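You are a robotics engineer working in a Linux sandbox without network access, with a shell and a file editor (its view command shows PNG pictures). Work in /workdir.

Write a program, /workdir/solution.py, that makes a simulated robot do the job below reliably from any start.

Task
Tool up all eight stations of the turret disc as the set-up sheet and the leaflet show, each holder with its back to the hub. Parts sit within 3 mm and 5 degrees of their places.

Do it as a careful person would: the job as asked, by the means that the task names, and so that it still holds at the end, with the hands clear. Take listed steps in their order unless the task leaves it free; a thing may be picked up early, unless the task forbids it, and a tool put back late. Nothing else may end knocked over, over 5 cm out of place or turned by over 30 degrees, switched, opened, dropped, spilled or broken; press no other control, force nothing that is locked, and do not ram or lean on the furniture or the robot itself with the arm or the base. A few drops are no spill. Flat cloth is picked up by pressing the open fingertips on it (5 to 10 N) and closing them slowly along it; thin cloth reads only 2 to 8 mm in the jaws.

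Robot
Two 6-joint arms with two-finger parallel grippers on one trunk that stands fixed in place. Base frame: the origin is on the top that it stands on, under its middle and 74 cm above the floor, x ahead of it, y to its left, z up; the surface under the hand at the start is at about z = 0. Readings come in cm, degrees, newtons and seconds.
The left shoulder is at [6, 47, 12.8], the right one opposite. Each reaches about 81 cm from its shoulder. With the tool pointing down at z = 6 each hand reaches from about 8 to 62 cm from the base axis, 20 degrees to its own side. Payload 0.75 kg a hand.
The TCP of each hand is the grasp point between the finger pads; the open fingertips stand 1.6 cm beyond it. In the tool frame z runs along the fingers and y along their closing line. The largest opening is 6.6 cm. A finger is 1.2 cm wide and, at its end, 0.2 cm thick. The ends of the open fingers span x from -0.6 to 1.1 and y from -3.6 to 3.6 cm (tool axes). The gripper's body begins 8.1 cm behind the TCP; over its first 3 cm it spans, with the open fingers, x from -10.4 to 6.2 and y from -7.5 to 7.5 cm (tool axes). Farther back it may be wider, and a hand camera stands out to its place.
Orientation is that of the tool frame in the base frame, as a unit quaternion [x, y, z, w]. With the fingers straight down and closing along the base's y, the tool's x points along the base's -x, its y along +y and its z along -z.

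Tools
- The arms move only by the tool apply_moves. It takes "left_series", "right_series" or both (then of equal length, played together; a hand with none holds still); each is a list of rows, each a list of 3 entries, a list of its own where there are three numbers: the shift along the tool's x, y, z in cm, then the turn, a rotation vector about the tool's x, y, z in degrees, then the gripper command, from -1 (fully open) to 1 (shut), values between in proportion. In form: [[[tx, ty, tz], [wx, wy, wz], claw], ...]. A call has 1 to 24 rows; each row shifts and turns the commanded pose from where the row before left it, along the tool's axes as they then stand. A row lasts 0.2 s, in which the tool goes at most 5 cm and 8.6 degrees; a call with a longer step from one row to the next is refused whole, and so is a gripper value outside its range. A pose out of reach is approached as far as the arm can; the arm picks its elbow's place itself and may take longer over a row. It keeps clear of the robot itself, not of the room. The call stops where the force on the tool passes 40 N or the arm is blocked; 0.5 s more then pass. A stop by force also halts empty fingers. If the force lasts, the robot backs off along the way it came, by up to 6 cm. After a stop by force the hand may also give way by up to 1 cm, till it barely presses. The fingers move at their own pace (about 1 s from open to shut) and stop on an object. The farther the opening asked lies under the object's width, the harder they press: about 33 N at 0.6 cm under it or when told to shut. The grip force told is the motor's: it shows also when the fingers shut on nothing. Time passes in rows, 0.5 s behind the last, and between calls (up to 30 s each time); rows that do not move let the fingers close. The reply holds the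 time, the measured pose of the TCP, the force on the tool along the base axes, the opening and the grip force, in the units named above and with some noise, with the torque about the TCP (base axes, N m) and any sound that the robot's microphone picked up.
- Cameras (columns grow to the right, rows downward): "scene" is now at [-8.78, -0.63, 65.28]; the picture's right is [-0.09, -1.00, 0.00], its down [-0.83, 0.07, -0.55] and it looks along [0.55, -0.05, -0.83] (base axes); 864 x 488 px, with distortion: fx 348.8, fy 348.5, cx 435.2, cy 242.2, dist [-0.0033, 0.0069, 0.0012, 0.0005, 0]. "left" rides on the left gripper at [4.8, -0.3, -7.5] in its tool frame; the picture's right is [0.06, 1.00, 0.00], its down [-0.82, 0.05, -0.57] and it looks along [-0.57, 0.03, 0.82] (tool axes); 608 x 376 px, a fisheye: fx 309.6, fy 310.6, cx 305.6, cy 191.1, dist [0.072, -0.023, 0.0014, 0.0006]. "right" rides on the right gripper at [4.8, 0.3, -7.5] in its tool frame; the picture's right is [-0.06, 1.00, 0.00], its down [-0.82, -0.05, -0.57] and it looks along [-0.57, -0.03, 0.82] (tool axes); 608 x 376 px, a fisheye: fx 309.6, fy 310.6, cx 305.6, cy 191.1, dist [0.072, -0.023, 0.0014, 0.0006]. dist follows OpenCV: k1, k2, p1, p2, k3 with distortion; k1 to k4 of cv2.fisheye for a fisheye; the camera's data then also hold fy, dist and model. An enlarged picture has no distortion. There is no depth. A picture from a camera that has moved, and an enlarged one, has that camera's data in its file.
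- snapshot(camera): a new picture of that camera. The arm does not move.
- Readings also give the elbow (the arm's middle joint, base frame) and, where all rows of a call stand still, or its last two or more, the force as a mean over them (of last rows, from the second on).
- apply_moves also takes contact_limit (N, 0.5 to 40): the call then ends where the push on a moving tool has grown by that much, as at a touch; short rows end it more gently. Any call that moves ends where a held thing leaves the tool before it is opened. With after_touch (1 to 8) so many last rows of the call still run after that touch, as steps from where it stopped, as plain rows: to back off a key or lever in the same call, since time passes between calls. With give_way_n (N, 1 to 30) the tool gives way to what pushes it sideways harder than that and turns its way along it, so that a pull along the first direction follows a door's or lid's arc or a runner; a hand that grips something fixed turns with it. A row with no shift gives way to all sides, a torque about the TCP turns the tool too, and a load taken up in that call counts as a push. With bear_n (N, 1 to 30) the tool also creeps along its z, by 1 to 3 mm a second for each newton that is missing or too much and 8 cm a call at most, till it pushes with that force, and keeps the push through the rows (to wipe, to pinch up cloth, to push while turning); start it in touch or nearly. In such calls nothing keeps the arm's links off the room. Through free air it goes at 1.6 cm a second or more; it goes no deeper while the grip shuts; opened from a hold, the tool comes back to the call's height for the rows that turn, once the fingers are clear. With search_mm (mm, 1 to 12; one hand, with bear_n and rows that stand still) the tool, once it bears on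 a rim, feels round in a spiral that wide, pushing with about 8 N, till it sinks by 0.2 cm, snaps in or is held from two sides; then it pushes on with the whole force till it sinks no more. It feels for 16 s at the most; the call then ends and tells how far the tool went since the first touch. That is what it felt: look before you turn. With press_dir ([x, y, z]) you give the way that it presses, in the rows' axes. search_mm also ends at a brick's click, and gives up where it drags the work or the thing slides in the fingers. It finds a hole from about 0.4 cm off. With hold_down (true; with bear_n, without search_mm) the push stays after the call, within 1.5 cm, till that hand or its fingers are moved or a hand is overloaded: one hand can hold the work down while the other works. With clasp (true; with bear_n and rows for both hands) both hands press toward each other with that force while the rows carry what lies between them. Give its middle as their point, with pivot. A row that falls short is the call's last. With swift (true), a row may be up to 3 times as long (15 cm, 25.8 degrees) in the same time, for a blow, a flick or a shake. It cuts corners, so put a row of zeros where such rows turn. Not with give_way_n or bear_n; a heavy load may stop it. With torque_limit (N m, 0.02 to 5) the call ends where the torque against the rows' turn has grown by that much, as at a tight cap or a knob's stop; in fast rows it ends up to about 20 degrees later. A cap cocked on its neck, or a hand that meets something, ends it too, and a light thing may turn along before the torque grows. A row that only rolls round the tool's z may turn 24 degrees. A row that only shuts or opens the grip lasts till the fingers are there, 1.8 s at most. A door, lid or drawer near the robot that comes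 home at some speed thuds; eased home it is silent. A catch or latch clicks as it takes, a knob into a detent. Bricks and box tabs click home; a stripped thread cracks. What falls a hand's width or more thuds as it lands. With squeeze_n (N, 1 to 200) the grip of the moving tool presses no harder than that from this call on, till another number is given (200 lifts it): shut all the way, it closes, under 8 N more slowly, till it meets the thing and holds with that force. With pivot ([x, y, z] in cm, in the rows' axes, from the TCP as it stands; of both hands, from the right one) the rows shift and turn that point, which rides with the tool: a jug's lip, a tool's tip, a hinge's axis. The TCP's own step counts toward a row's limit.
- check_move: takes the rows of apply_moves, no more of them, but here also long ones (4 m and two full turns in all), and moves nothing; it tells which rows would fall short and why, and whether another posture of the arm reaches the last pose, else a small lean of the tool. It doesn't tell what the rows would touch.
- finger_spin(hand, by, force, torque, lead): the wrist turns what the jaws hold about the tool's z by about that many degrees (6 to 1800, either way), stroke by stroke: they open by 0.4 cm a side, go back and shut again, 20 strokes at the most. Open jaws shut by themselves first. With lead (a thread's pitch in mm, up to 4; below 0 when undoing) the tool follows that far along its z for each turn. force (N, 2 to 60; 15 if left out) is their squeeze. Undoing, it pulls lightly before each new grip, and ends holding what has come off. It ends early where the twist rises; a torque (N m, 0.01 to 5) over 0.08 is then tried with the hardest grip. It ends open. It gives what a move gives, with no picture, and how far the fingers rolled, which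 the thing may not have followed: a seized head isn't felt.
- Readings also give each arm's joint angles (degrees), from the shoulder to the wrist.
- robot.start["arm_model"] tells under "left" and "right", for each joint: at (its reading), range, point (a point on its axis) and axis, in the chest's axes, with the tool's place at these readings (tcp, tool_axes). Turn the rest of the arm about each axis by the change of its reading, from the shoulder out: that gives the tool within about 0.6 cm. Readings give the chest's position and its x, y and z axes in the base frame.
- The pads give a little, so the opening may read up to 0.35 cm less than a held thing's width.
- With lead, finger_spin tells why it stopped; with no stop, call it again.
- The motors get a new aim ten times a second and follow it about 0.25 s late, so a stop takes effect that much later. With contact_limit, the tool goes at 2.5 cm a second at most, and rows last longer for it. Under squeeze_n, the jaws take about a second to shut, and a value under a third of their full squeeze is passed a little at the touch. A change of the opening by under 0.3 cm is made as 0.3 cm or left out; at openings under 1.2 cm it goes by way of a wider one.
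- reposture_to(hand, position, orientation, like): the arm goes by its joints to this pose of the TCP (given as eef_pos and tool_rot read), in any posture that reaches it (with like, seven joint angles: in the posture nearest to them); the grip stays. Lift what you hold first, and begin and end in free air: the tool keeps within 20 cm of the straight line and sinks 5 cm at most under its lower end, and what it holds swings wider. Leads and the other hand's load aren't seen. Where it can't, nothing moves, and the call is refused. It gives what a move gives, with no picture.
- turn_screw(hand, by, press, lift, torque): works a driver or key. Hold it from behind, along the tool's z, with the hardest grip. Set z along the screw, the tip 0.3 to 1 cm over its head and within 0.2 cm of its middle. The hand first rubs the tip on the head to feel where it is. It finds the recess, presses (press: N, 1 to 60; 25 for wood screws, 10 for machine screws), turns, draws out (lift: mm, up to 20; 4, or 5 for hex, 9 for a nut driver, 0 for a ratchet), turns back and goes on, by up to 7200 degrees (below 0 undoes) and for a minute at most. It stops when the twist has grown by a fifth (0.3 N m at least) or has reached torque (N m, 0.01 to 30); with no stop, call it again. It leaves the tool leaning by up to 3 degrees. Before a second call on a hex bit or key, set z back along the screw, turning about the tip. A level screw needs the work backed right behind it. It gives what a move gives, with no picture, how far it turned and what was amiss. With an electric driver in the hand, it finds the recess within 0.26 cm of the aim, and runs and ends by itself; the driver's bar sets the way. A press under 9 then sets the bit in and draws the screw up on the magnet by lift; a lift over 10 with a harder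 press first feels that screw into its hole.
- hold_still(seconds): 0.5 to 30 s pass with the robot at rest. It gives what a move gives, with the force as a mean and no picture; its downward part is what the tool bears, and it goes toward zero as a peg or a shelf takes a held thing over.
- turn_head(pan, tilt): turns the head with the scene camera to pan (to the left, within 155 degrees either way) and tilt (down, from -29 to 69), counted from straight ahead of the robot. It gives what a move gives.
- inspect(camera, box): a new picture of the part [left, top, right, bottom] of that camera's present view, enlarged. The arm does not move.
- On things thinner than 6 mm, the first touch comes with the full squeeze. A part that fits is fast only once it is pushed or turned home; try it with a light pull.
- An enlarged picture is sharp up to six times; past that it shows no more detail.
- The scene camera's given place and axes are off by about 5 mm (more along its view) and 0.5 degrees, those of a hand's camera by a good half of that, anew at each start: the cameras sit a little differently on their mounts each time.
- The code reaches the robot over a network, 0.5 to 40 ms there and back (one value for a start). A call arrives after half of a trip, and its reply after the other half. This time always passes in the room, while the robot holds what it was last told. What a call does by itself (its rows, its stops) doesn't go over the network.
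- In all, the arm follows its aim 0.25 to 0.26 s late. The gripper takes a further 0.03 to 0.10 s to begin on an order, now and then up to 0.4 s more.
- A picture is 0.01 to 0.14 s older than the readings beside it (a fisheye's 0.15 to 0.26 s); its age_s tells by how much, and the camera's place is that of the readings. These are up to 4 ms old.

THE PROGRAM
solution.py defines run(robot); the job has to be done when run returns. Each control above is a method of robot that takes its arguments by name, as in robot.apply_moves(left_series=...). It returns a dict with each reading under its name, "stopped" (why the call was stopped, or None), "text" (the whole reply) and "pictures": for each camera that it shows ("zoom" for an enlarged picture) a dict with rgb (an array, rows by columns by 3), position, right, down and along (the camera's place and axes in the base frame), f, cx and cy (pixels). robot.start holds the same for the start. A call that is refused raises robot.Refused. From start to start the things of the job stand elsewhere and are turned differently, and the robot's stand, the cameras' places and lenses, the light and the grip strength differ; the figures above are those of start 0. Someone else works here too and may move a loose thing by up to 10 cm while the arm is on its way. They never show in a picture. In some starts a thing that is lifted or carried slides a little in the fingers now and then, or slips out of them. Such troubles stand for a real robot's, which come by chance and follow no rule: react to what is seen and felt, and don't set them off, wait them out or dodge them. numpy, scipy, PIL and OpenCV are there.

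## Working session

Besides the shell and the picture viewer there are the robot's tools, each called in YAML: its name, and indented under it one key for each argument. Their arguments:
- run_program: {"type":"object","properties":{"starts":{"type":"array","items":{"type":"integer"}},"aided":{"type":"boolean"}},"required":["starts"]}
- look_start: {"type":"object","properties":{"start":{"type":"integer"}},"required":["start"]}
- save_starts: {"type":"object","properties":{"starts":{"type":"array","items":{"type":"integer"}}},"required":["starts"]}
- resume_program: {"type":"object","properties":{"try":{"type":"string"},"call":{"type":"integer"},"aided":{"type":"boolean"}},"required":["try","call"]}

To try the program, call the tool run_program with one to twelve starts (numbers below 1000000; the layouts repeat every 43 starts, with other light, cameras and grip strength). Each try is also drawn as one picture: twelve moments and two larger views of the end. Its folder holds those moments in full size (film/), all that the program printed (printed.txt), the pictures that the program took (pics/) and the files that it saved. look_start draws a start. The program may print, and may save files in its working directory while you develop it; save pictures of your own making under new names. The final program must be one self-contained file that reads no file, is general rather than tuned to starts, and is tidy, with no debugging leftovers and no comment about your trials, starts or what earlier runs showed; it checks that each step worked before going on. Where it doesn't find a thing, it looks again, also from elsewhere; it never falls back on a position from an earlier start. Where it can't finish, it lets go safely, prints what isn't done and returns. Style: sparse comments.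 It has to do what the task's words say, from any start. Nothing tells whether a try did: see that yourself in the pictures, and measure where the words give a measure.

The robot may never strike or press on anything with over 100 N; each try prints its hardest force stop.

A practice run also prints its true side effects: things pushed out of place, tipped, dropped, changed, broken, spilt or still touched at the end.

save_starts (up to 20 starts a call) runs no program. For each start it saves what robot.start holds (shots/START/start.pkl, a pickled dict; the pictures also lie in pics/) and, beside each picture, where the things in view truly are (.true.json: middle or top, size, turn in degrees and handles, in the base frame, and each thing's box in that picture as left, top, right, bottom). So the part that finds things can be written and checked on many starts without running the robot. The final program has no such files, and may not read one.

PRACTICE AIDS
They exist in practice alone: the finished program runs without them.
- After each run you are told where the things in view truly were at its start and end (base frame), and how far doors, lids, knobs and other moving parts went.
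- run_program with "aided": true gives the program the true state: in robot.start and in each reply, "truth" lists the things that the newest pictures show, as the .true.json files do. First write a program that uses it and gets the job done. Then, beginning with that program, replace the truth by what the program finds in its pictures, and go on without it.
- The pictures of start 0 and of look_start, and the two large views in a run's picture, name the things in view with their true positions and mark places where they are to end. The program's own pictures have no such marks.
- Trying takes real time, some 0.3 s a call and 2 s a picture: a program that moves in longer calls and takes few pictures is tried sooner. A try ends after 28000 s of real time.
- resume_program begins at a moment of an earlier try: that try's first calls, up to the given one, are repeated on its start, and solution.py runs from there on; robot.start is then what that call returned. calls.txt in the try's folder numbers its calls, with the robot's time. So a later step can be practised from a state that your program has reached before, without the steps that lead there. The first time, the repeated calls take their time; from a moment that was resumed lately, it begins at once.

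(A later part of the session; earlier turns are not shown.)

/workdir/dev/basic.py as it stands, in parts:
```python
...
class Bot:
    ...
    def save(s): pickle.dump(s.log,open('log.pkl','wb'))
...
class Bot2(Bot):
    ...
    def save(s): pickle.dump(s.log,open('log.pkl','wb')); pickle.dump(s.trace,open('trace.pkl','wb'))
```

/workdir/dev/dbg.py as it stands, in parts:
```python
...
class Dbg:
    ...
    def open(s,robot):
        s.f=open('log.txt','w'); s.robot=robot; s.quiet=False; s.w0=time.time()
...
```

run_program:
  starts: [401,402,403,404,405,406,407,408,409,410,411,412]

```text
start 401: the program ran to its end; ended at 1012 s after 831 calls; force stops 0; side effects: none; picture: runs/044_start401/film.png
truly, at the start (base frame, cm): black turning holder middle [12.6, 25.8, 1.8], turned -68.0 degrees; black turning holder middle [30.0, 18.0, 3.6], turned -90.0 degrees; black turning holder middle [46.9, 21.6, 1.3], turned -6.0 degrees; silver boring holder middle [9.4, 32.5, 3.3], turned -118.0 degrees; silver boring holder middle [30.0, 29.1, 3.9], turned -90.0 degrees; silver boring holder middle [45.5, 9.0, 3.3], turned 166.0 degrees; red station stopper middle [9.9, -21.9, 1.5], turned 69.0 degrees; red station stopper middle [13.5, -11.3, 2.4], turned -107.0 degrees; brass sleeve middle [9.3, -24.3, 1.9], turned -77.0 degrees; brass sleeve middle [40.2, -20.6, 1.9], turned -82.0 degrees; gold spot drill middle [25.5, -39.0, 4.3], turned -90.0 degrees; long reamer middle [32.5, -39.0, 6.2], turned -90.0 degrees; thick black drill middle [32.5, -45.0, 5.7], turned -90.0 degrees; set-up sheet middle [56.9, -29.3, 13.3], turned -86.0 degrees; leaflet middle [61.8, 18.3, 13.3], turned -89.0 degrees
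truly, at the end (base frame, cm): black turning holder middle [40.1, 3.1, 7.0], turned 45.0 degrees; black turning holder middle [20.6, -5.0, 7.0], turned 180.0 degrees; black turning holder middle [40.1, -13.0, 7.0], turned -45.0 degrees; silver boring holder middle [41.8, -5.0, 7.3], turned -1.0 degrees; silver boring holder middle [25.0, -12.0, 7.3], turned -135.0 degrees; silver boring holder middle [25.0, 2.0, 7.3], turned 135.0 degrees; red station stopper middle [32.0, -14.4, 6.4], turned -132.0 degrees; red station stopper middle [32.0, 4.4, 6.4], turned -153.0 degrees; brass sleeve middle [25.1, 1.9, 9.9], turned -92.0 degrees; brass sleeve middle [25.1, -11.9, 9.9], turned 142.0 degrees; gold spot drill middle [25.1, -11.9, 11.5], turned -134.0 degrees; long reamer middle [25.1, 1.9, 13.4], turned -106.0 degrees; thick black drill middle [41.7, -5.0, 12.9], turned -20.0 degrees; set-up sheet middle [56.9, -29.3, 13.3], turned -86.0 degrees
Setback: the red stopper had to be laid down.
All eight stations are tooled up.

start 402: the program ran to its end; ended at 1053 s after 859 calls; force stops 0; side effects: none; picture: runs/044_start402/film.png
truly, at the start (base frame, cm): black turning holder middle [24.2, 44.1, 2.9], turned -88.0 degrees; black turning holder middle [35.0, 28.0, 3.6], turned -90.0 degrees; black turning holder middle [42.0, 28.0, 3.6], turned -90.0 degrees; silver boring holder middle [15.5, 36.4, 3.3], turned -7.0 degrees; silver boring holder middle [35.0, 39.1, 3.9], turned -90.0 degrees; silver boring holder middle [51.0, 31.7, 3.3], turned -142.0 degrees; red station stopper middle [34.1, -40.7, 2.4], turned 27.0 degrees; red station stopper middle [24.8, -36.3, 2.4], turned 143.0 degrees; brass sleeve middle [31.3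, -9.1, 1.9], turned -155.0 degrees; brass sleeve middle [47.0, -17.2, 1.9], turned 42.0 degrees; gold spot drill middle [30.5, -29.0, 4.3], turned -90.0 degrees; long reamer middle [37.5, -29.0, 6.2], turned -90.0 degrees; thick black drill middle [37.5, -35.0, 5.7], turned -90.0 degrees; masking tape middle [68.0, -51.0, 1.3], turned -90.0 degrees; set-up sheet middle [61.6, -19.7, 13.3], turned -91.0 degrees; leaflet middle [66.8, 29.9, 13.3], turned -88.0 degrees
truly, at the end (base frame, cm): black turning holder middle [25.6, 5.0, 7.0], turned 180.0 degrees; black turning holder middle [45.1, 13.1, 7.0], turned 45.0 degrees; black turning holder middle [45.1, -3.0, 7.0], turned -45.0 degrees; silver boring holder middle [30.1, 11.9, 7.3], turned 136.0 degrees; silver boring holder middle [46.8, 5.0, 7.3], turned 0.0 degrees; silver boring holder middle [30.1, -2.0, 7.3], turned -135.0 degrees; red station stopper middle [37.0, 14.4, 6.4], turned 11.0 degrees; red station stopper middle [37.0, -4.4, 6.4], turned -112.0 degrees; brass sleeve middle [30.1, 11.9, 9.9], turned -172.0 degrees; brass sleeve middle [30.2, -1.9, 9.9], turned -90.0 degrees; gold spot drill middle [30.3, -1.8, 11.5], turned 165.0 degrees; long reamer middle [30.2, 11.9, 13.4], turned -30.0 degrees; thick black drill middle [46.7, 5.1, 12.9], turned -130.0 degrees
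Setback: the left arm stopped: stopped in row 5 (left hand): the held thing left the tool; the commanded pose is now the measured one.
Setback: the black drill had to be laid down.
All eight stations are tooled up.

start 403: the program ran to its end; ended at 1166 s after 906 calls; force stops 0; side effects: none; picture: runs/044_start403/film.png
truly, at the start (base frame, cm): black turning holder middle [21.8, 22.0, 3.4], turned 14.0 degrees; black turning holder middle [27.7, 58.3, 1.8], turned -165.0 degrees; black turning holder middle [42.3, 25.3, 1.8], turned -143.0 degrees; silver boring holder middle [3.4, 28.0, 3.3], turned -108.0 degrees; silver boring holder middle [30.0, 44.1, 3.9], turned -90.0 degrees; silver boring holder middle [46.8, 36.6, 3.3], turned 55.0 degrees; red station stopper middle [40.4, -35.7, 2.4], turned 154.0 degrees; red station stopper middle [39.6, -23.9, 2.4], turned -96.0 degrees; brass sleeve middle [13.0, -7.7, 1.9], turned -176.0 degrees; brass sleeve middle [40.8, -12.3, 1.9], turned 9.0 degrees; gold spot drill middle [25.5, -24.0, 4.3], turned -90.0 degrees; long reamer middle [32.5, -24.0, 6.2], turned -90.0 degrees; thick black drill middle [32.5, -30.0, 5.7], turned -90.0 degrees; set-up sheet middle [58.9, -12.3, 13.3], turned -87.0 degrees
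truly, at the end (base frame, cm): black turning holder middle [40.1, 2.0, 7.0], turned -44.0 degrees; black turning holder middle [40.1, 18.0, 7.0], turned 45.0 degrees; black turning holder middle [20.6, 10.0, 7.0], turned -180.0 degrees; silver boring holder middle [41.8, 10.0, 7.3], turned 0.0 degrees; silver boring holder middle [25.1, 3.0, 7.3], turned -135.0 degrees; silver boring holder middle [25.1, 16.9, 7.3], turned 135.0 degrees; red station stopper middle [32.0, 19.4, 6.4], turned 154.0 degrees; red station stopper middle [32.0, 0.6, 6.4], turned -21.0 degrees; brass sleeve middle [25.1, 16.8, 9.9], turned -40.0 degrees; brass sleeve middle [25.2, 3.1, 9.9], turned -155.0 degrees; gold spot drill middle [25.2, 3.1, 11.5], turned 89.0 degrees; long reamer middle [25.1, 16.8, 13.4], turned 20.0 degrees; thick black drill middle [41.7, 10.0, 12.9], turned -119.0 degrees
Setback: the right arm stopped: stopped in row 5 (right hand): the held thing left the tool; the commanded pose is now the measured one.
All eight stations are tooled up.

start 404: the program ran to its end; ended at 932 s after 763 calls; force stops 0; side effects: none; picture: runs/044_start404/film.png
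truly, at the start (base frame, cm): black turning holder middle [14.3, 10.6, 1.8], turned 105.0 degrees; black turning holder middle [30.0, 28.0, 3.6], turned -90.0 degrees; black turning holder middle [44.6, 34.3, 3.8], turned -172.0 degrees; silver boring holder middle [10.1, 22.3, 3.3], turned -139.0 degrees; silver boring holder middle [30.0, 39.1, 3.9], turned -90.0 degrees; silver boring holder middle [37.0, 39.1, 3.9], turned -90.0 degrees; red station stopper middle [40.3, -24.3, 2.4], turned -91.0 degrees; red station stopper middle [15.6, -14.0, 2.4], turned -5.0 degrees; brass sleeve middle [42.6, -12.4, 1.9], turned -118.0 degrees; brass sleeve middle [43.8, -29.5, 1.9], turned -130.0 degrees; gold spot drill middle [25.5, -29.0, 4.3], turned -90.0 degrees; long reamer middle [32.5, -29.0, 6.2], turned -90.0 degrees; thick black drill middle [32.5, -35.0, 5.7], turned -90.0 degrees; leaflet middle [57.3, 31.1, 13.3], turned -91.0 degrees; set-up sheet middle [59.5, -16.2, 13.3], turned -88.0 degrees
truly, at the end (base frame, cm): black turning holder middle [20.6, 5.0, 7.0], turned 180.0 degrees; black turning holder middle [40.1, 13.1, 7.0], turned 44.0 degrees; black turning holder middle [40.0, -3.0, 7.0], turned -45.0 degrees; silver boring holder middle [41.8, 5.0, 7.3], turned 0.0 degrees; silver boring holder middle [25.1, -2.0, 7.3], turned -134.0 degrees; silver boring holder middle [25.1, 12.0, 7.3], turned 135.0 degrees; red station stopper middle [32.0, -4.4, 6.4], turned -16.0 degrees; red station stopper middle [32.0, 14.4, 6.4], turned 22.0 degrees; brass sleeve middle [25.2, -1.8, 9.9], turned 90.0 degrees; brass sleeve middle [25.2, 11.9, 9.9], turned 28.0 degrees; gold spot drill middle [25.1, -1.8, 11.5], turned 90.0 degrees; long reamer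 middle [25.2, 11.9, 13.4], turned -16.0 degrees; thick black drill middle [41.7, 4.9, 12.9], turned -16.0 degrees; leaflet middle [57.3, 31.1, 13.3], turned -91.0 degrees
All eight stations are tooled up.

start 405: the program ran to its end; ended at 916 s after 762 calls; force stops 0; side effects: none; picture: runs/044_start405/film.png
truly, at the start (base frame, cm): black turning holder middle [32.8, 43.3, 1.8], turned 136.0 degrees; black turning holder middle [30.0, 18.0, 3.6], turned -90.0 degrees; black turning holder middle [37.0, 18.0, 3.6], turned -90.0 degrees; silver boring holder middle [23.0, 29.1, 3.9], turned -90.0 degrees; silver boring holder middle [30.0, 29.1, 3.9], turned -90.0 degrees; silver boring holder middle [37.0, 29.1, 3.9], turned -90.0 degrees; red station stopper middle [21.2, -50.6, 2.4], turned 110.0 degrees; red station stopper middle [11.1, -0.2, 2.4], turned -33.0 degrees; brass sleeve middle [40.6, -50.8, 1.9], turned 98.0 degrees; brass sleeve middle [7.6, -24.6, 1.9], turned -146.0 degrees; gold spot drill middle [25.5, -39.0, 4.3], turned -90.0 degrees; long reamer middle [32.5, -39.0, 6.2], turned -90.0 degrees; thick black drill middle [32.5, -45.0, 5.7], turned -90.0 degrees; set-up sheet middle [60.9, -26.7, 13.3], turned -90.0 degrees; leaflet middle [55.7, 22.6, 13.3], turned -76.0 degrees
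truly, at the end (base frame, cm): black turning holder middle [40.1, -13.1, 7.0], turned -45.0 degrees; black turning holder middle [20.6, -5.0, 7.0], turned -180.0 degrees; black turning holder middle [40.0, 3.1, 7.0], turned 45.0 degrees; silver boring holder middle [41.8, -5.0, 7.3], turned 0.0 degrees; silver boring holder middle [25.1, 2.0, 7.3], turned 135.0 degrees; silver boring holder middle [25.1, -12.0, 7.3], turned -135.0 degrees; red station stopper middle [32.0, -14.4, 6.4], turned -10.0 degrees; red station stopper middle [32.0, 4.4, 6.4], turned -3.0 degrees; brass sleeve middle [25.1, -11.9, 9.9], turned 98.0 degrees; brass sleeve middle [25.2, 1.9, 9.9], turned 167.0 degrees; gold spot drill middle [25.1, -11.9, 11.5], turned 105.0 degrees; long reamer middle [25.2, 1.8, 13.4], turned 46.0 degrees; thick black drill middle [41.7, -5.0, 12.9], turned 44.0 degrees
All eight stations are tooled up.

start 406: the program ran to its end; ended at 1196 s after 948 calls; force stops 0; side effects: none; picture: runs/044_start406/film.png
truly, at the start (base frame, cm): black turning holder middle [13.1, 13.8, 1.8], turned 77.0 degrees; black turning holder middle [30.0, 33.0, 3.6], turned -90.0 degrees; black turning holder middle [47.1, 41.6, 3.8], turned -150.0 degrees; silver boring holder middle [5.7, 33.1, 3.3], turned 1.0 degrees; silver boring holder middle [30.0, 44.1, 3.9], turned -90.0 degrees; silver boring holder middle [44.3, 34.5, 3.3], turned 158.0 degrees; red station stopper middle [17.2, -13.8, 2.4], turned 120.0 degrees; red station stopper middle [21.0, -29.7, 2.4], turned -131.0 degrees; brass sleeve middle [8.1, -0.2, 1.9], turned 148.0 degrees; brass sleeve middle [42.9, -22.8, 1.9], turned 67.0 degrees; gold spot drill middle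 [25.5, -24.0, 4.3], turned -90.0 degrees; long reamer middle [32.5, -24.0, 6.2], turned -90.0 degrees; thick black drill middle [32.5, -30.0, 5.7], turned -90.0 degrees; set-up sheet middle [62.0, -14.0, 13.3], turned -90.0 degrees; leaflet middle [61.0, 33.1, 13.3], turned -86.0 degrees
truly, at the end (base frame, cm): black turning holder middle [20.6, 10.0, 7.0], turned -180.0 degrees; black turning holder middle [40.0, 1.9, 7.0], turned -45.0 degrees; black turning holder middle [40.0, 18.0, 7.0], turned 45.0 degrees; silver boring holder middle [25.1, 16.9, 7.3], turned 135.0 degrees; silver boring holder middle [41.8, 10.0, 7.3], turned -1.0 degrees; silver boring holder middle [25.1, 3.0, 7.3], turned -135.0 degrees; red station stopper middle [32.0, 19.4, 6.4], turned 150.0 degrees; red station stopper middle [32.0, 0.6, 6.4], turned -40.0 degrees; brass sleeve middle [25.1, 16.9, 9.9], turned 90.0 degrees; brass sleeve middle [25.1, 3.2, 9.9], turned 157.0 degrees; gold spot drill middle [25.1, 3.1, 11.5], turned -90.0 degrees; long reamer middle [25.1, 16.9, 13.4], turned 8.0 degrees; thick black drill middle [41.7, 10.0, 12.9], turned -99.0 degrees; leaflet middle [61.0, 33.1, 13.3], turned -86.0 degrees
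Setback: the left arm stopped: stopped in row 3 (left hand): the held thing left the tool; the commanded pose is now the measured one.
All eight stations are tooled up.

start 407: the program ran to its end; ended at 998 s after 828 calls; force stops 0; side effects: none; picture: runs/044_start407/film.png
truly, at the start (base frame, cm): black turning holder middle [19.2, 36.3, 1.8], turned -141.0 degrees; black turning holder middle [35.0, 33.0, 3.6], turned -90.0 degrees; black turning holder middle [49.6, 52.7, 1.8], turned 120.0 degrees; silver boring holder middle [28.0, 44.1, 3.9], turned -90.0 degrees; silver boring holder middle [35.0, 44.1, 3.9], turned -90.0 degrees; silver boring holder middle [49.9, 34.7, 3.3], turned -11.0 degrees; red station stopper middle [27.3, -4.1, 2.4], turned 19.0 degrees; red station stopper middle [22.5, -13.3, 2.4], turned 170.0 degrees; brass sleeve middle [21.4, -7.0, 1.9], turned 53.0 degrees; brass sleeve middle [16.1, -23.8, 1.9], turned 117.0 degrees; gold spot drill middle [30.5, -24.0, 4.3], turned -90.0 degrees; long reamer middle [37.5, -24.0, 6.2], turned -90.0 degrees; thick black drill middle [37.5, -30.0, 5.7], turned -90.0 degrees; leaflet middle [64.9, 34.0, 13.3], turned -93.0 degrees; set-up sheet middle [60.9, -14.5, 13.3], turned -92.0 degrees
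truly, at the end (base frame, cm): black turning holder middle [45.1, 18.0, 7.0], turned 45.0 degrees; black turning holder middle [45.0, 1.9, 7.0], turned -46.0 degrees; black turning holder middle [25.6, 10.0, 7.0], turned 180.0 degrees; silver boring holder middle [30.1, 3.1, 7.3], turned -136.0 degrees; silver boring holder middle [30.1, 16.9, 7.3], turned 134.0 degrees; silver boring holder middle [46.8, 10.0, 7.3], turned 1.0 degrees; red station stopper middle [37.0, 19.4, 6.4], turned 49.0 degrees; red station stopper middle [37.0, 0.6, 6.4], turned -31.0 degrees; brass sleeve middle [30.2, 16.8, 9.9], turned -63.0 degrees; brass sleeve middle [30.1, 3.2, 9.9], turned -2.0 degrees; gold spot drill middle [30.1, 3.2, 11.5], turned -46.0 degrees; long reamer middle [30.1, 16.8, 13.4], turned -8.0 degrees; thick black drill middle [46.7, 10.0, 12.9], turned -131.0 degrees
Setback: the brass sleeve is not where it was.
All eight stations are tooled up.

start 408: the program ran to its end; ended at 1140 s after 885 calls; force stops 0; side effects: none; picture: runs/044_start408/film.png
truly, at the start (base frame, cm): black turning holder middle [24.3, 22.6, 1.8], turned 77.0 degrees; black turning holder middle [35.0, 33.0, 3.6], turned -90.0 degrees; black turning holder middle [42.0, 33.0, 3.6], turned -90.0 degrees; silver boring holder middle [12.1, 31.1, 3.3], turned -89.0 degrees; silver boring holder middle [35.0, 44.1, 3.9], turned -90.0 degrees; silver boring holder middle [51.5, 31.9, 3.3], turned -110.0 degrees; red station stopper middle [49.9, -7.7, 2.4], turned -148.0 degrees; red station stopper middle [19.6, -24.2, 2.4], turned 11.0 degrees; brass sleeve middle [49.3, 0.3, 1.9], turned 107.0 degrees; brass sleeve middle [33.7, -38.7, 1.9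], turned -17.0 degrees; gold spot drill middle [30.5, -24.0, 4.3], turned -90.0 degrees; long reamer middle [37.5, -24.0, 6.2], turned -90.0 degrees; thick black drill middle [37.5, -30.0, 5.7], turned -90.0 degrees; set-up sheet middle [65.5, -14.0, 13.3], turned -90.0 degrees; leaflet middle [66.0, 36.3, 13.3], turned -88.0 degrees
truly, at the end (base frame, cm): black turning holder middle [45.1, 18.0, 7.0], turned 45.0 degrees; black turning holder middle [45.1, 1.9, 7.0], turned -45.0 degrees; black turning holder middle [25.6, 10.0, 7.0], turned 180.0 degrees; silver boring holder middle [30.1, 3.1, 7.3], turned -135.0 degrees; silver boring holder middle [46.8, 10.0, 7.3], turned 0.0 degrees; silver boring holder middle [30.1, 16.9, 7.3], turned 134.0 degrees; red station stopper middle [37.0, 0.6, 6.4], turned -103.0 degrees; red station stopper middle [37.0, 19.4, 6.4], turned -41.0 degrees; brass sleeve middle [30.2, 3.2, 9.9], turned 14.0 degrees; gold spot drill middle [30.2, 3.2, 11.5], turned -150.0 degrees; long reamer middle [30.2, 16.9, 13.4], turned -15.0 degrees; thick black drill middle [46.7, 10.0, 12.9], turned -137.0 degrees
Setback: the brass sleeve had to be laid down.
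All eight stations are tooled up.

start 409: the program ran to its end; ended at 907 s after 734 calls; force stops 0; side effects: none; picture: runs/044_start409/film.png
truly, at the start (base frame, cm): black turning holder middle [5.8, 22.9, 1.8], turned -42.0 degrees; black turning holder middle [35.0, 23.0, 3.6], turned -90.0 degrees; black turning holder middle [52.6, 17.6, 1.8], turned -31.0 degrees; silver boring holder middle [18.0, 31.6, 3.3], turned -58.0 degrees; silver boring holder middle [35.0, 34.1, 3.9], turned -90.0 degrees; silver boring holder middle [51.5, 27.9, 3.3], turned -144.0 degrees; red station stopper middle [42.0, -29.5, 2.4], turned 0.0 degrees; red station stopper middle [23.4, -24.0, 2.4], turned -99.0 degrees; brass sleeve middle [46.7, -38.8, 1.9], turned 100.0 degrees; brass sleeve middle [42.4, -14.7, 1.9], turned 137.0 degrees; gold spot drill middle [30.5, -34.0, 4.3], turned -90.0 degrees; long reamer middle [37.5, -34.0, 6.2], turned -90.0 degrees; thick black drill middle [37.5, -40.0, 5.7], turned -90.0 degrees; leaflet middle [67.0, 25.7, 13.3], turned -88.0 degrees; set-up sheet middle [64.1, -23.5, 13.3], turned -94.0 degrees
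truly, at the end (base frame, cm): black turning holder middle [45.1, -8.0, 7.0], turned -45.0 degrees; black turning holder middle [45.0, 8.1, 7.0], turned 45.0 degrees; black turning holder middle [25.6, 0.0, 7.0], turned -180.0 degrees; silver boring holder middle [30.0, 6.9, 7.3], turned 136.0 degrees; silver boring holder middle [46.8, 0.0, 7.3], turned 1.0 degrees; silver boring holder middle [30.0, -6.9, 7.3], turned -135.0 degrees; red station stopper middle [37.0, -9.4, 6.4], turned 91.0 degrees; red station stopper middle [37.0, 9.4, 6.4], turned -24.0 degrees; brass sleeve middle [30.1, -6.8, 9.9], turned 175.0 degrees; brass sleeve middle [30.1, 6.9, 9.9], turned 106.0 degrees; gold spot drill middle [30.1, -6.8, 11.5], turned 0.0 degrees; long reamer middle [30.1, 6.9, 13.4], turned -165.0 degrees; thick black drill middle [46.7, 0.1, 12.9], turned -30.0 degrees
All eight stations are tooled up.

start 410: the program ran to its end; ended at 908 s after 754 calls; force stops 0; side effects: none; picture: runs/044_start410/film.png
truly, at the start (base frame, cm): black turning holder middle [23.0, 28.0, 3.6], turned -90.0 degrees; black turning holder middle [30.0, 28.0, 3.6], turned -90.0 degrees; black turning holder middle [35.8, 25.5, 3.7], turned 92.0 degrees; silver boring holder middle [8.8, 26.4, 3.3], turned -57.0 degrees; silver boring holder middle [30.0, 39.1, 3.9], turned -90.0 degrees; silver boring holder middle [44.9, 25.6, 3.3], turned -63.0 degrees; red station stopper middle [16.8, 8.3, 2.4], turned -102.0 degrees; red station stopper middle [40.2, -14.6, 2.4], turned -61.0 degrees; brass sleeve middle [40.1, -21.2, 1.9], turned -27.0 degrees; brass sleeve middle [18.3, -11.9, 1.9], turned -3.0 degrees; gold spot drill middle [25.5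, -29.0, 4.3], turned -90.0 degrees; long reamer middle [32.5, -29.0, 6.2], turned -90.0 degrees; thick black drill middle [32.5, -35.0, 5.7], turned -90.0 degrees; set-up sheet middle [59.1, -19.1, 13.3], turned -100.0 degrees; leaflet middle [62.1, 28.2, 13.3], turned -91.0 degrees
truly, at the end (base frame, cm): black turning holder middle [20.6, 5.0, 7.0], turned -179.0 degrees; black turning holder middle [40.1, -3.0, 7.0], turned -45.0 degrees; black turning holder middle [40.0, 13.1, 7.0], turned 45.0 degrees; silver boring holder middle [25.1, 11.9, 7.3], turned 135.0 degrees; silver boring holder middle [41.8, 5.0, 7.3], turned 0.0 degrees; silver boring holder middle [25.1, -1.9, 7.3], turned -135.0 degrees; red station stopper middle [32.0, 14.4, 6.4], turned -121.0 degrees; red station stopper middle [32.0, -4.4, 6.4], turned -166.0 degrees; brass sleeve middle [25.1, -1.8, 9.9], turned -133.0 degrees; brass sleeve middle [25.2, 11.9, 9.9], turned -60.0 degrees; gold spot drill middle [25.1, -1.9, 11.5], turned -59.0 degrees; long reamer middle [25.2, 11.8, 13.4], turned 16.0 degrees; thick black drill middle [41.7, 5.0, 12.9], turned -135.0 degrees
Setback: the red stopper is not where it was.
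All eight stations are tooled up.

start 411: the program ran to its end; ended at 1107 s after 909 calls; force stops 0; side effects: none; picture: runs/044_start411/film.png
truly, at the start (base frame, cm): black turning holder middle [19.5, 39.4, 1.8], turned -34.0 degrees; black turning holder middle [35.0, 23.0, 3.6], turned -90.0 degrees; black turning holder middle [47.2, 18.3, 1.3], turned -133.0 degrees; silver boring holder middle [28.0, 34.1, 3.9], turned -90.0 degrees; silver boring holder middle [35.0, 34.1, 3.9], turned -90.0 degrees; silver boring holder middle [50.7, 30.1, 3.3], turned -178.0 degrees; red station stopper middle [20.2, -28.2, 2.4], turned -28.0 degrees; red station stopper middle [21.2, 0.0, 2.4], turned -87.0 degrees; brass sleeve middle [26.1, -29.9, 1.9], turned -5.0 degrees; brass sleeve middle [48.3, -20.4, 1.9], turned -166.0 degrees; gold spot drill middle [30.5, -34.0, 4.3], turned -90.0 degrees; long reamer middle [37.5, -34.0, 6.2], turned -90.0 degrees; thick black drill middle [37.5, -40.0, 5.7], turned -90.0 degrees; set-up sheet middle [64.0, -24.3, 13.3], turned -83.0 degrees; masking tape middle [68.0, -56.0, 1.3], turned -90.0 degrees; leaflet middle [65.5, 26.8, 13.3], turned -89.0 degrees
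truly, at the end (base frame, cm): black turning holder middle [45.0, 8.0, 7.0], turned 45.0 degrees; black turning holder middle [25.6, 0.0, 7.0], turned 180.0 degrees; black turning holder middle [45.1, -8.1, 7.0], turned -46.0 degrees; silver boring holder middle [30.1, -6.9, 7.3], turned -135.0 degrees; silver boring holder middle [46.8, 0.0, 7.3], turned -1.0 degrees; silver boring holder middle [30.1, 7.0, 7.3], turned 135.0 degrees; red station stopper middle [37.0, -9.4, 6.4], turned -163.0 degrees; red station stopper middle [37.0, 9.4, 6.4], turned 4.0 degrees; brass sleeve middle [30.1, -6.9, 9.9], turned -67.0 degrees; brass sleeve middle [30.2, 6.9, 9.9], turned 60.0 degrees; gold spot drill middle [30.2, -6.9, 11.5], turned 120.0 degrees; long reamer middle [30.2, 6.9, 13.4], turned 162.0 degrees; thick black drill middle [46.7, 0.0, 12.9], turned -13.0 degrees
Setback: the right arm stopped: stopped in row 4 (right hand): the held thing left the tool; the commanded pose is now the measured one.
All eight stations are tooled up.

start 412: the program ran to its end; ended at 982 s after 786 calls; force stops 0; side effects: none; picture: runs/044_start412/film.png
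truly, at the start (base frame, cm): black turning holder middle [28.0, 33.0, 3.6], turned -90.0 degrees; black turning holder middle [35.0, 33.0, 3.6], turned -90.0 degrees; black turning holder middle [48.0, 28.2, 1.4], turned -134.0 degrees; silver boring holder middle [11.6, 22.7, 3.3], turned -135.0 degrees; silver boring holder middle [35.0, 44.1, 3.9], turned -90.0 degrees; silver boring holder middle [42.8, 53.1, 3.3], turned 179.0 degrees; red station stopper middle [36.0, -35.0, 2.4], turned -110.0 degrees; red station stopper middle [18.1, -8.2, 2.4], turned 130.0 degrees; brass sleeve middle [45.5, -6.8, 1.9], turned 165.0 degrees; brass sleeve middle [26.5, -5.3, 1.9], turned 77.0 degrees; gold spot drill middle [30.5, -24.0, 4.3], turned -90.0 degrees; long reamer middle [37.5, -24.0, 6.2], turned -90.0 degrees; thick black drill middle [37.5, -30.0, 5.7], turned -90.0 degrees; set-up sheet middle [66.9, -12.1, 13.3], turned -92.0 degrees; leaflet middle [67.2, 34.8, 13.3], turned -88.0 degrees
truly, at the end (base frame, cm): black turning holder middle [45.1, 1.9, 7.0], turned -45.0 degrees; black turning holder middle [25.6, 10.0, 7.0], turned -180.0 degrees; black turning holder middle [45.1, 18.0, 7.0], turned 45.0 degrees; silver boring holder middle [46.8, 10.0, 7.3], turned 0.0 degrees; silver boring holder middle [30.1, 3.1, 7.3], turned -135.0 degrees; silver boring holder middle [30.0, 16.9, 7.3], turned 135.0 degrees; red station stopper middle [37.0, 0.6, 6.4], turned -102.0 degrees; red station stopper middle [37.0, 19.4, 6.4], turned 25.0 degrees; brass sleeve middle [30.1, 3.1, 9.9], turned 119.0 degrees; brass sleeve middle [30.1, 16.9, 9.9], turned 92.0 degrees; gold spot drill middle [30.1, 3.1, 11.5], turned 91.0 degrees; long reamer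 middle [30.1, 16.9, 13.4], turned -15.0 degrees; thick black drill middle [46.7, 10.0, 12.9], turned -15.0 degrees
Setback: the left arm stopped: stopped in row 6 (left hand): the held thing left the tool; the commanded pose is now the measured one.
All eight stations are tooled up.
```

View /workdir/runs/044_start408/film.png

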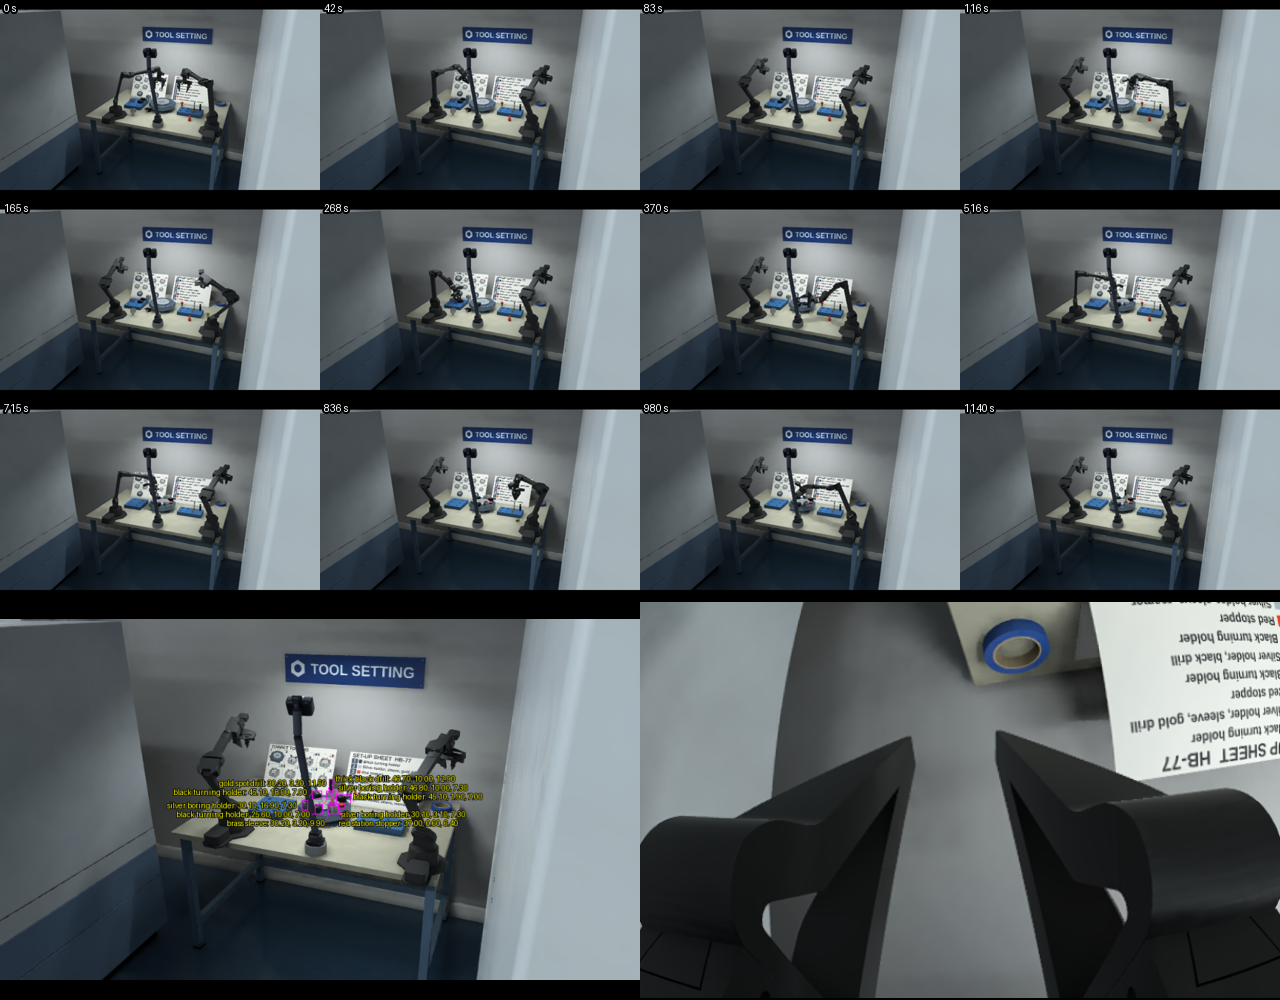

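```bash
cd /workdir; ls runs/044_start408 runs/044_start408/film; ls runs/044_start408/pics | grep png | sort -n | tail -12; tail -5 runs/044_start408/calls.txt | cut -c1-200; grep -n "left the tool" runs/044_start4*/calls.txt | cut -c1-220
```

```text
runs/044_start408:
calls.txt
film
film.png
pics
printed.txt
solution.py

runs/044_start408/film:
00_0s.png
01_42s.png
02_83s.png
03_116s.png
04_165s.png
05_268s.png
06_370s.png
07_516s.png
08_715s.png
09_836s.png
10_980s.png
11_1140s.png
870_zoom.png
871_zoom.png
885_zoom.png
886_zoom.png
892_zoom.png
899_zoom.png
912_zoom.png
915_zoom.png
916_zoom.png
930_zoom.png
931_zoom.png
937_zoom.png
881 1133.7 s apply_moves
882 1134.4 s reposture_to
883 1134.4 s inspect
884 1134.6 s check_move
885 1139.7 s apply_moves
```

```bash
cd /workdir; python3 - <<'E'
from PIL import Image
fs=['871','886','899','915','931','937']
ims=[Image.open(f'runs/044_start408/pics/{f}_zoom.png').convert('RGB') for f in fs]
W=420
sheet=Image.new('RGB',(3*W,2*W))
for i,im in enumerate(ims):
    im.thumbnail((W,W)); sheet.paste(im,((i%3)*W,(i//3)*W))
sheet.save('tmp/end408.png')
E
head -3 runs/044_start402/calls.txt; grep -v "apply_moves$\|check_move$\|inspect$\|reposture_to$" runs/044_start402/calls.txt | head
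```

```text
1 0.8 s reposture_to
2 2.1 s apply_moves
3 2.8 s reposture_to
```

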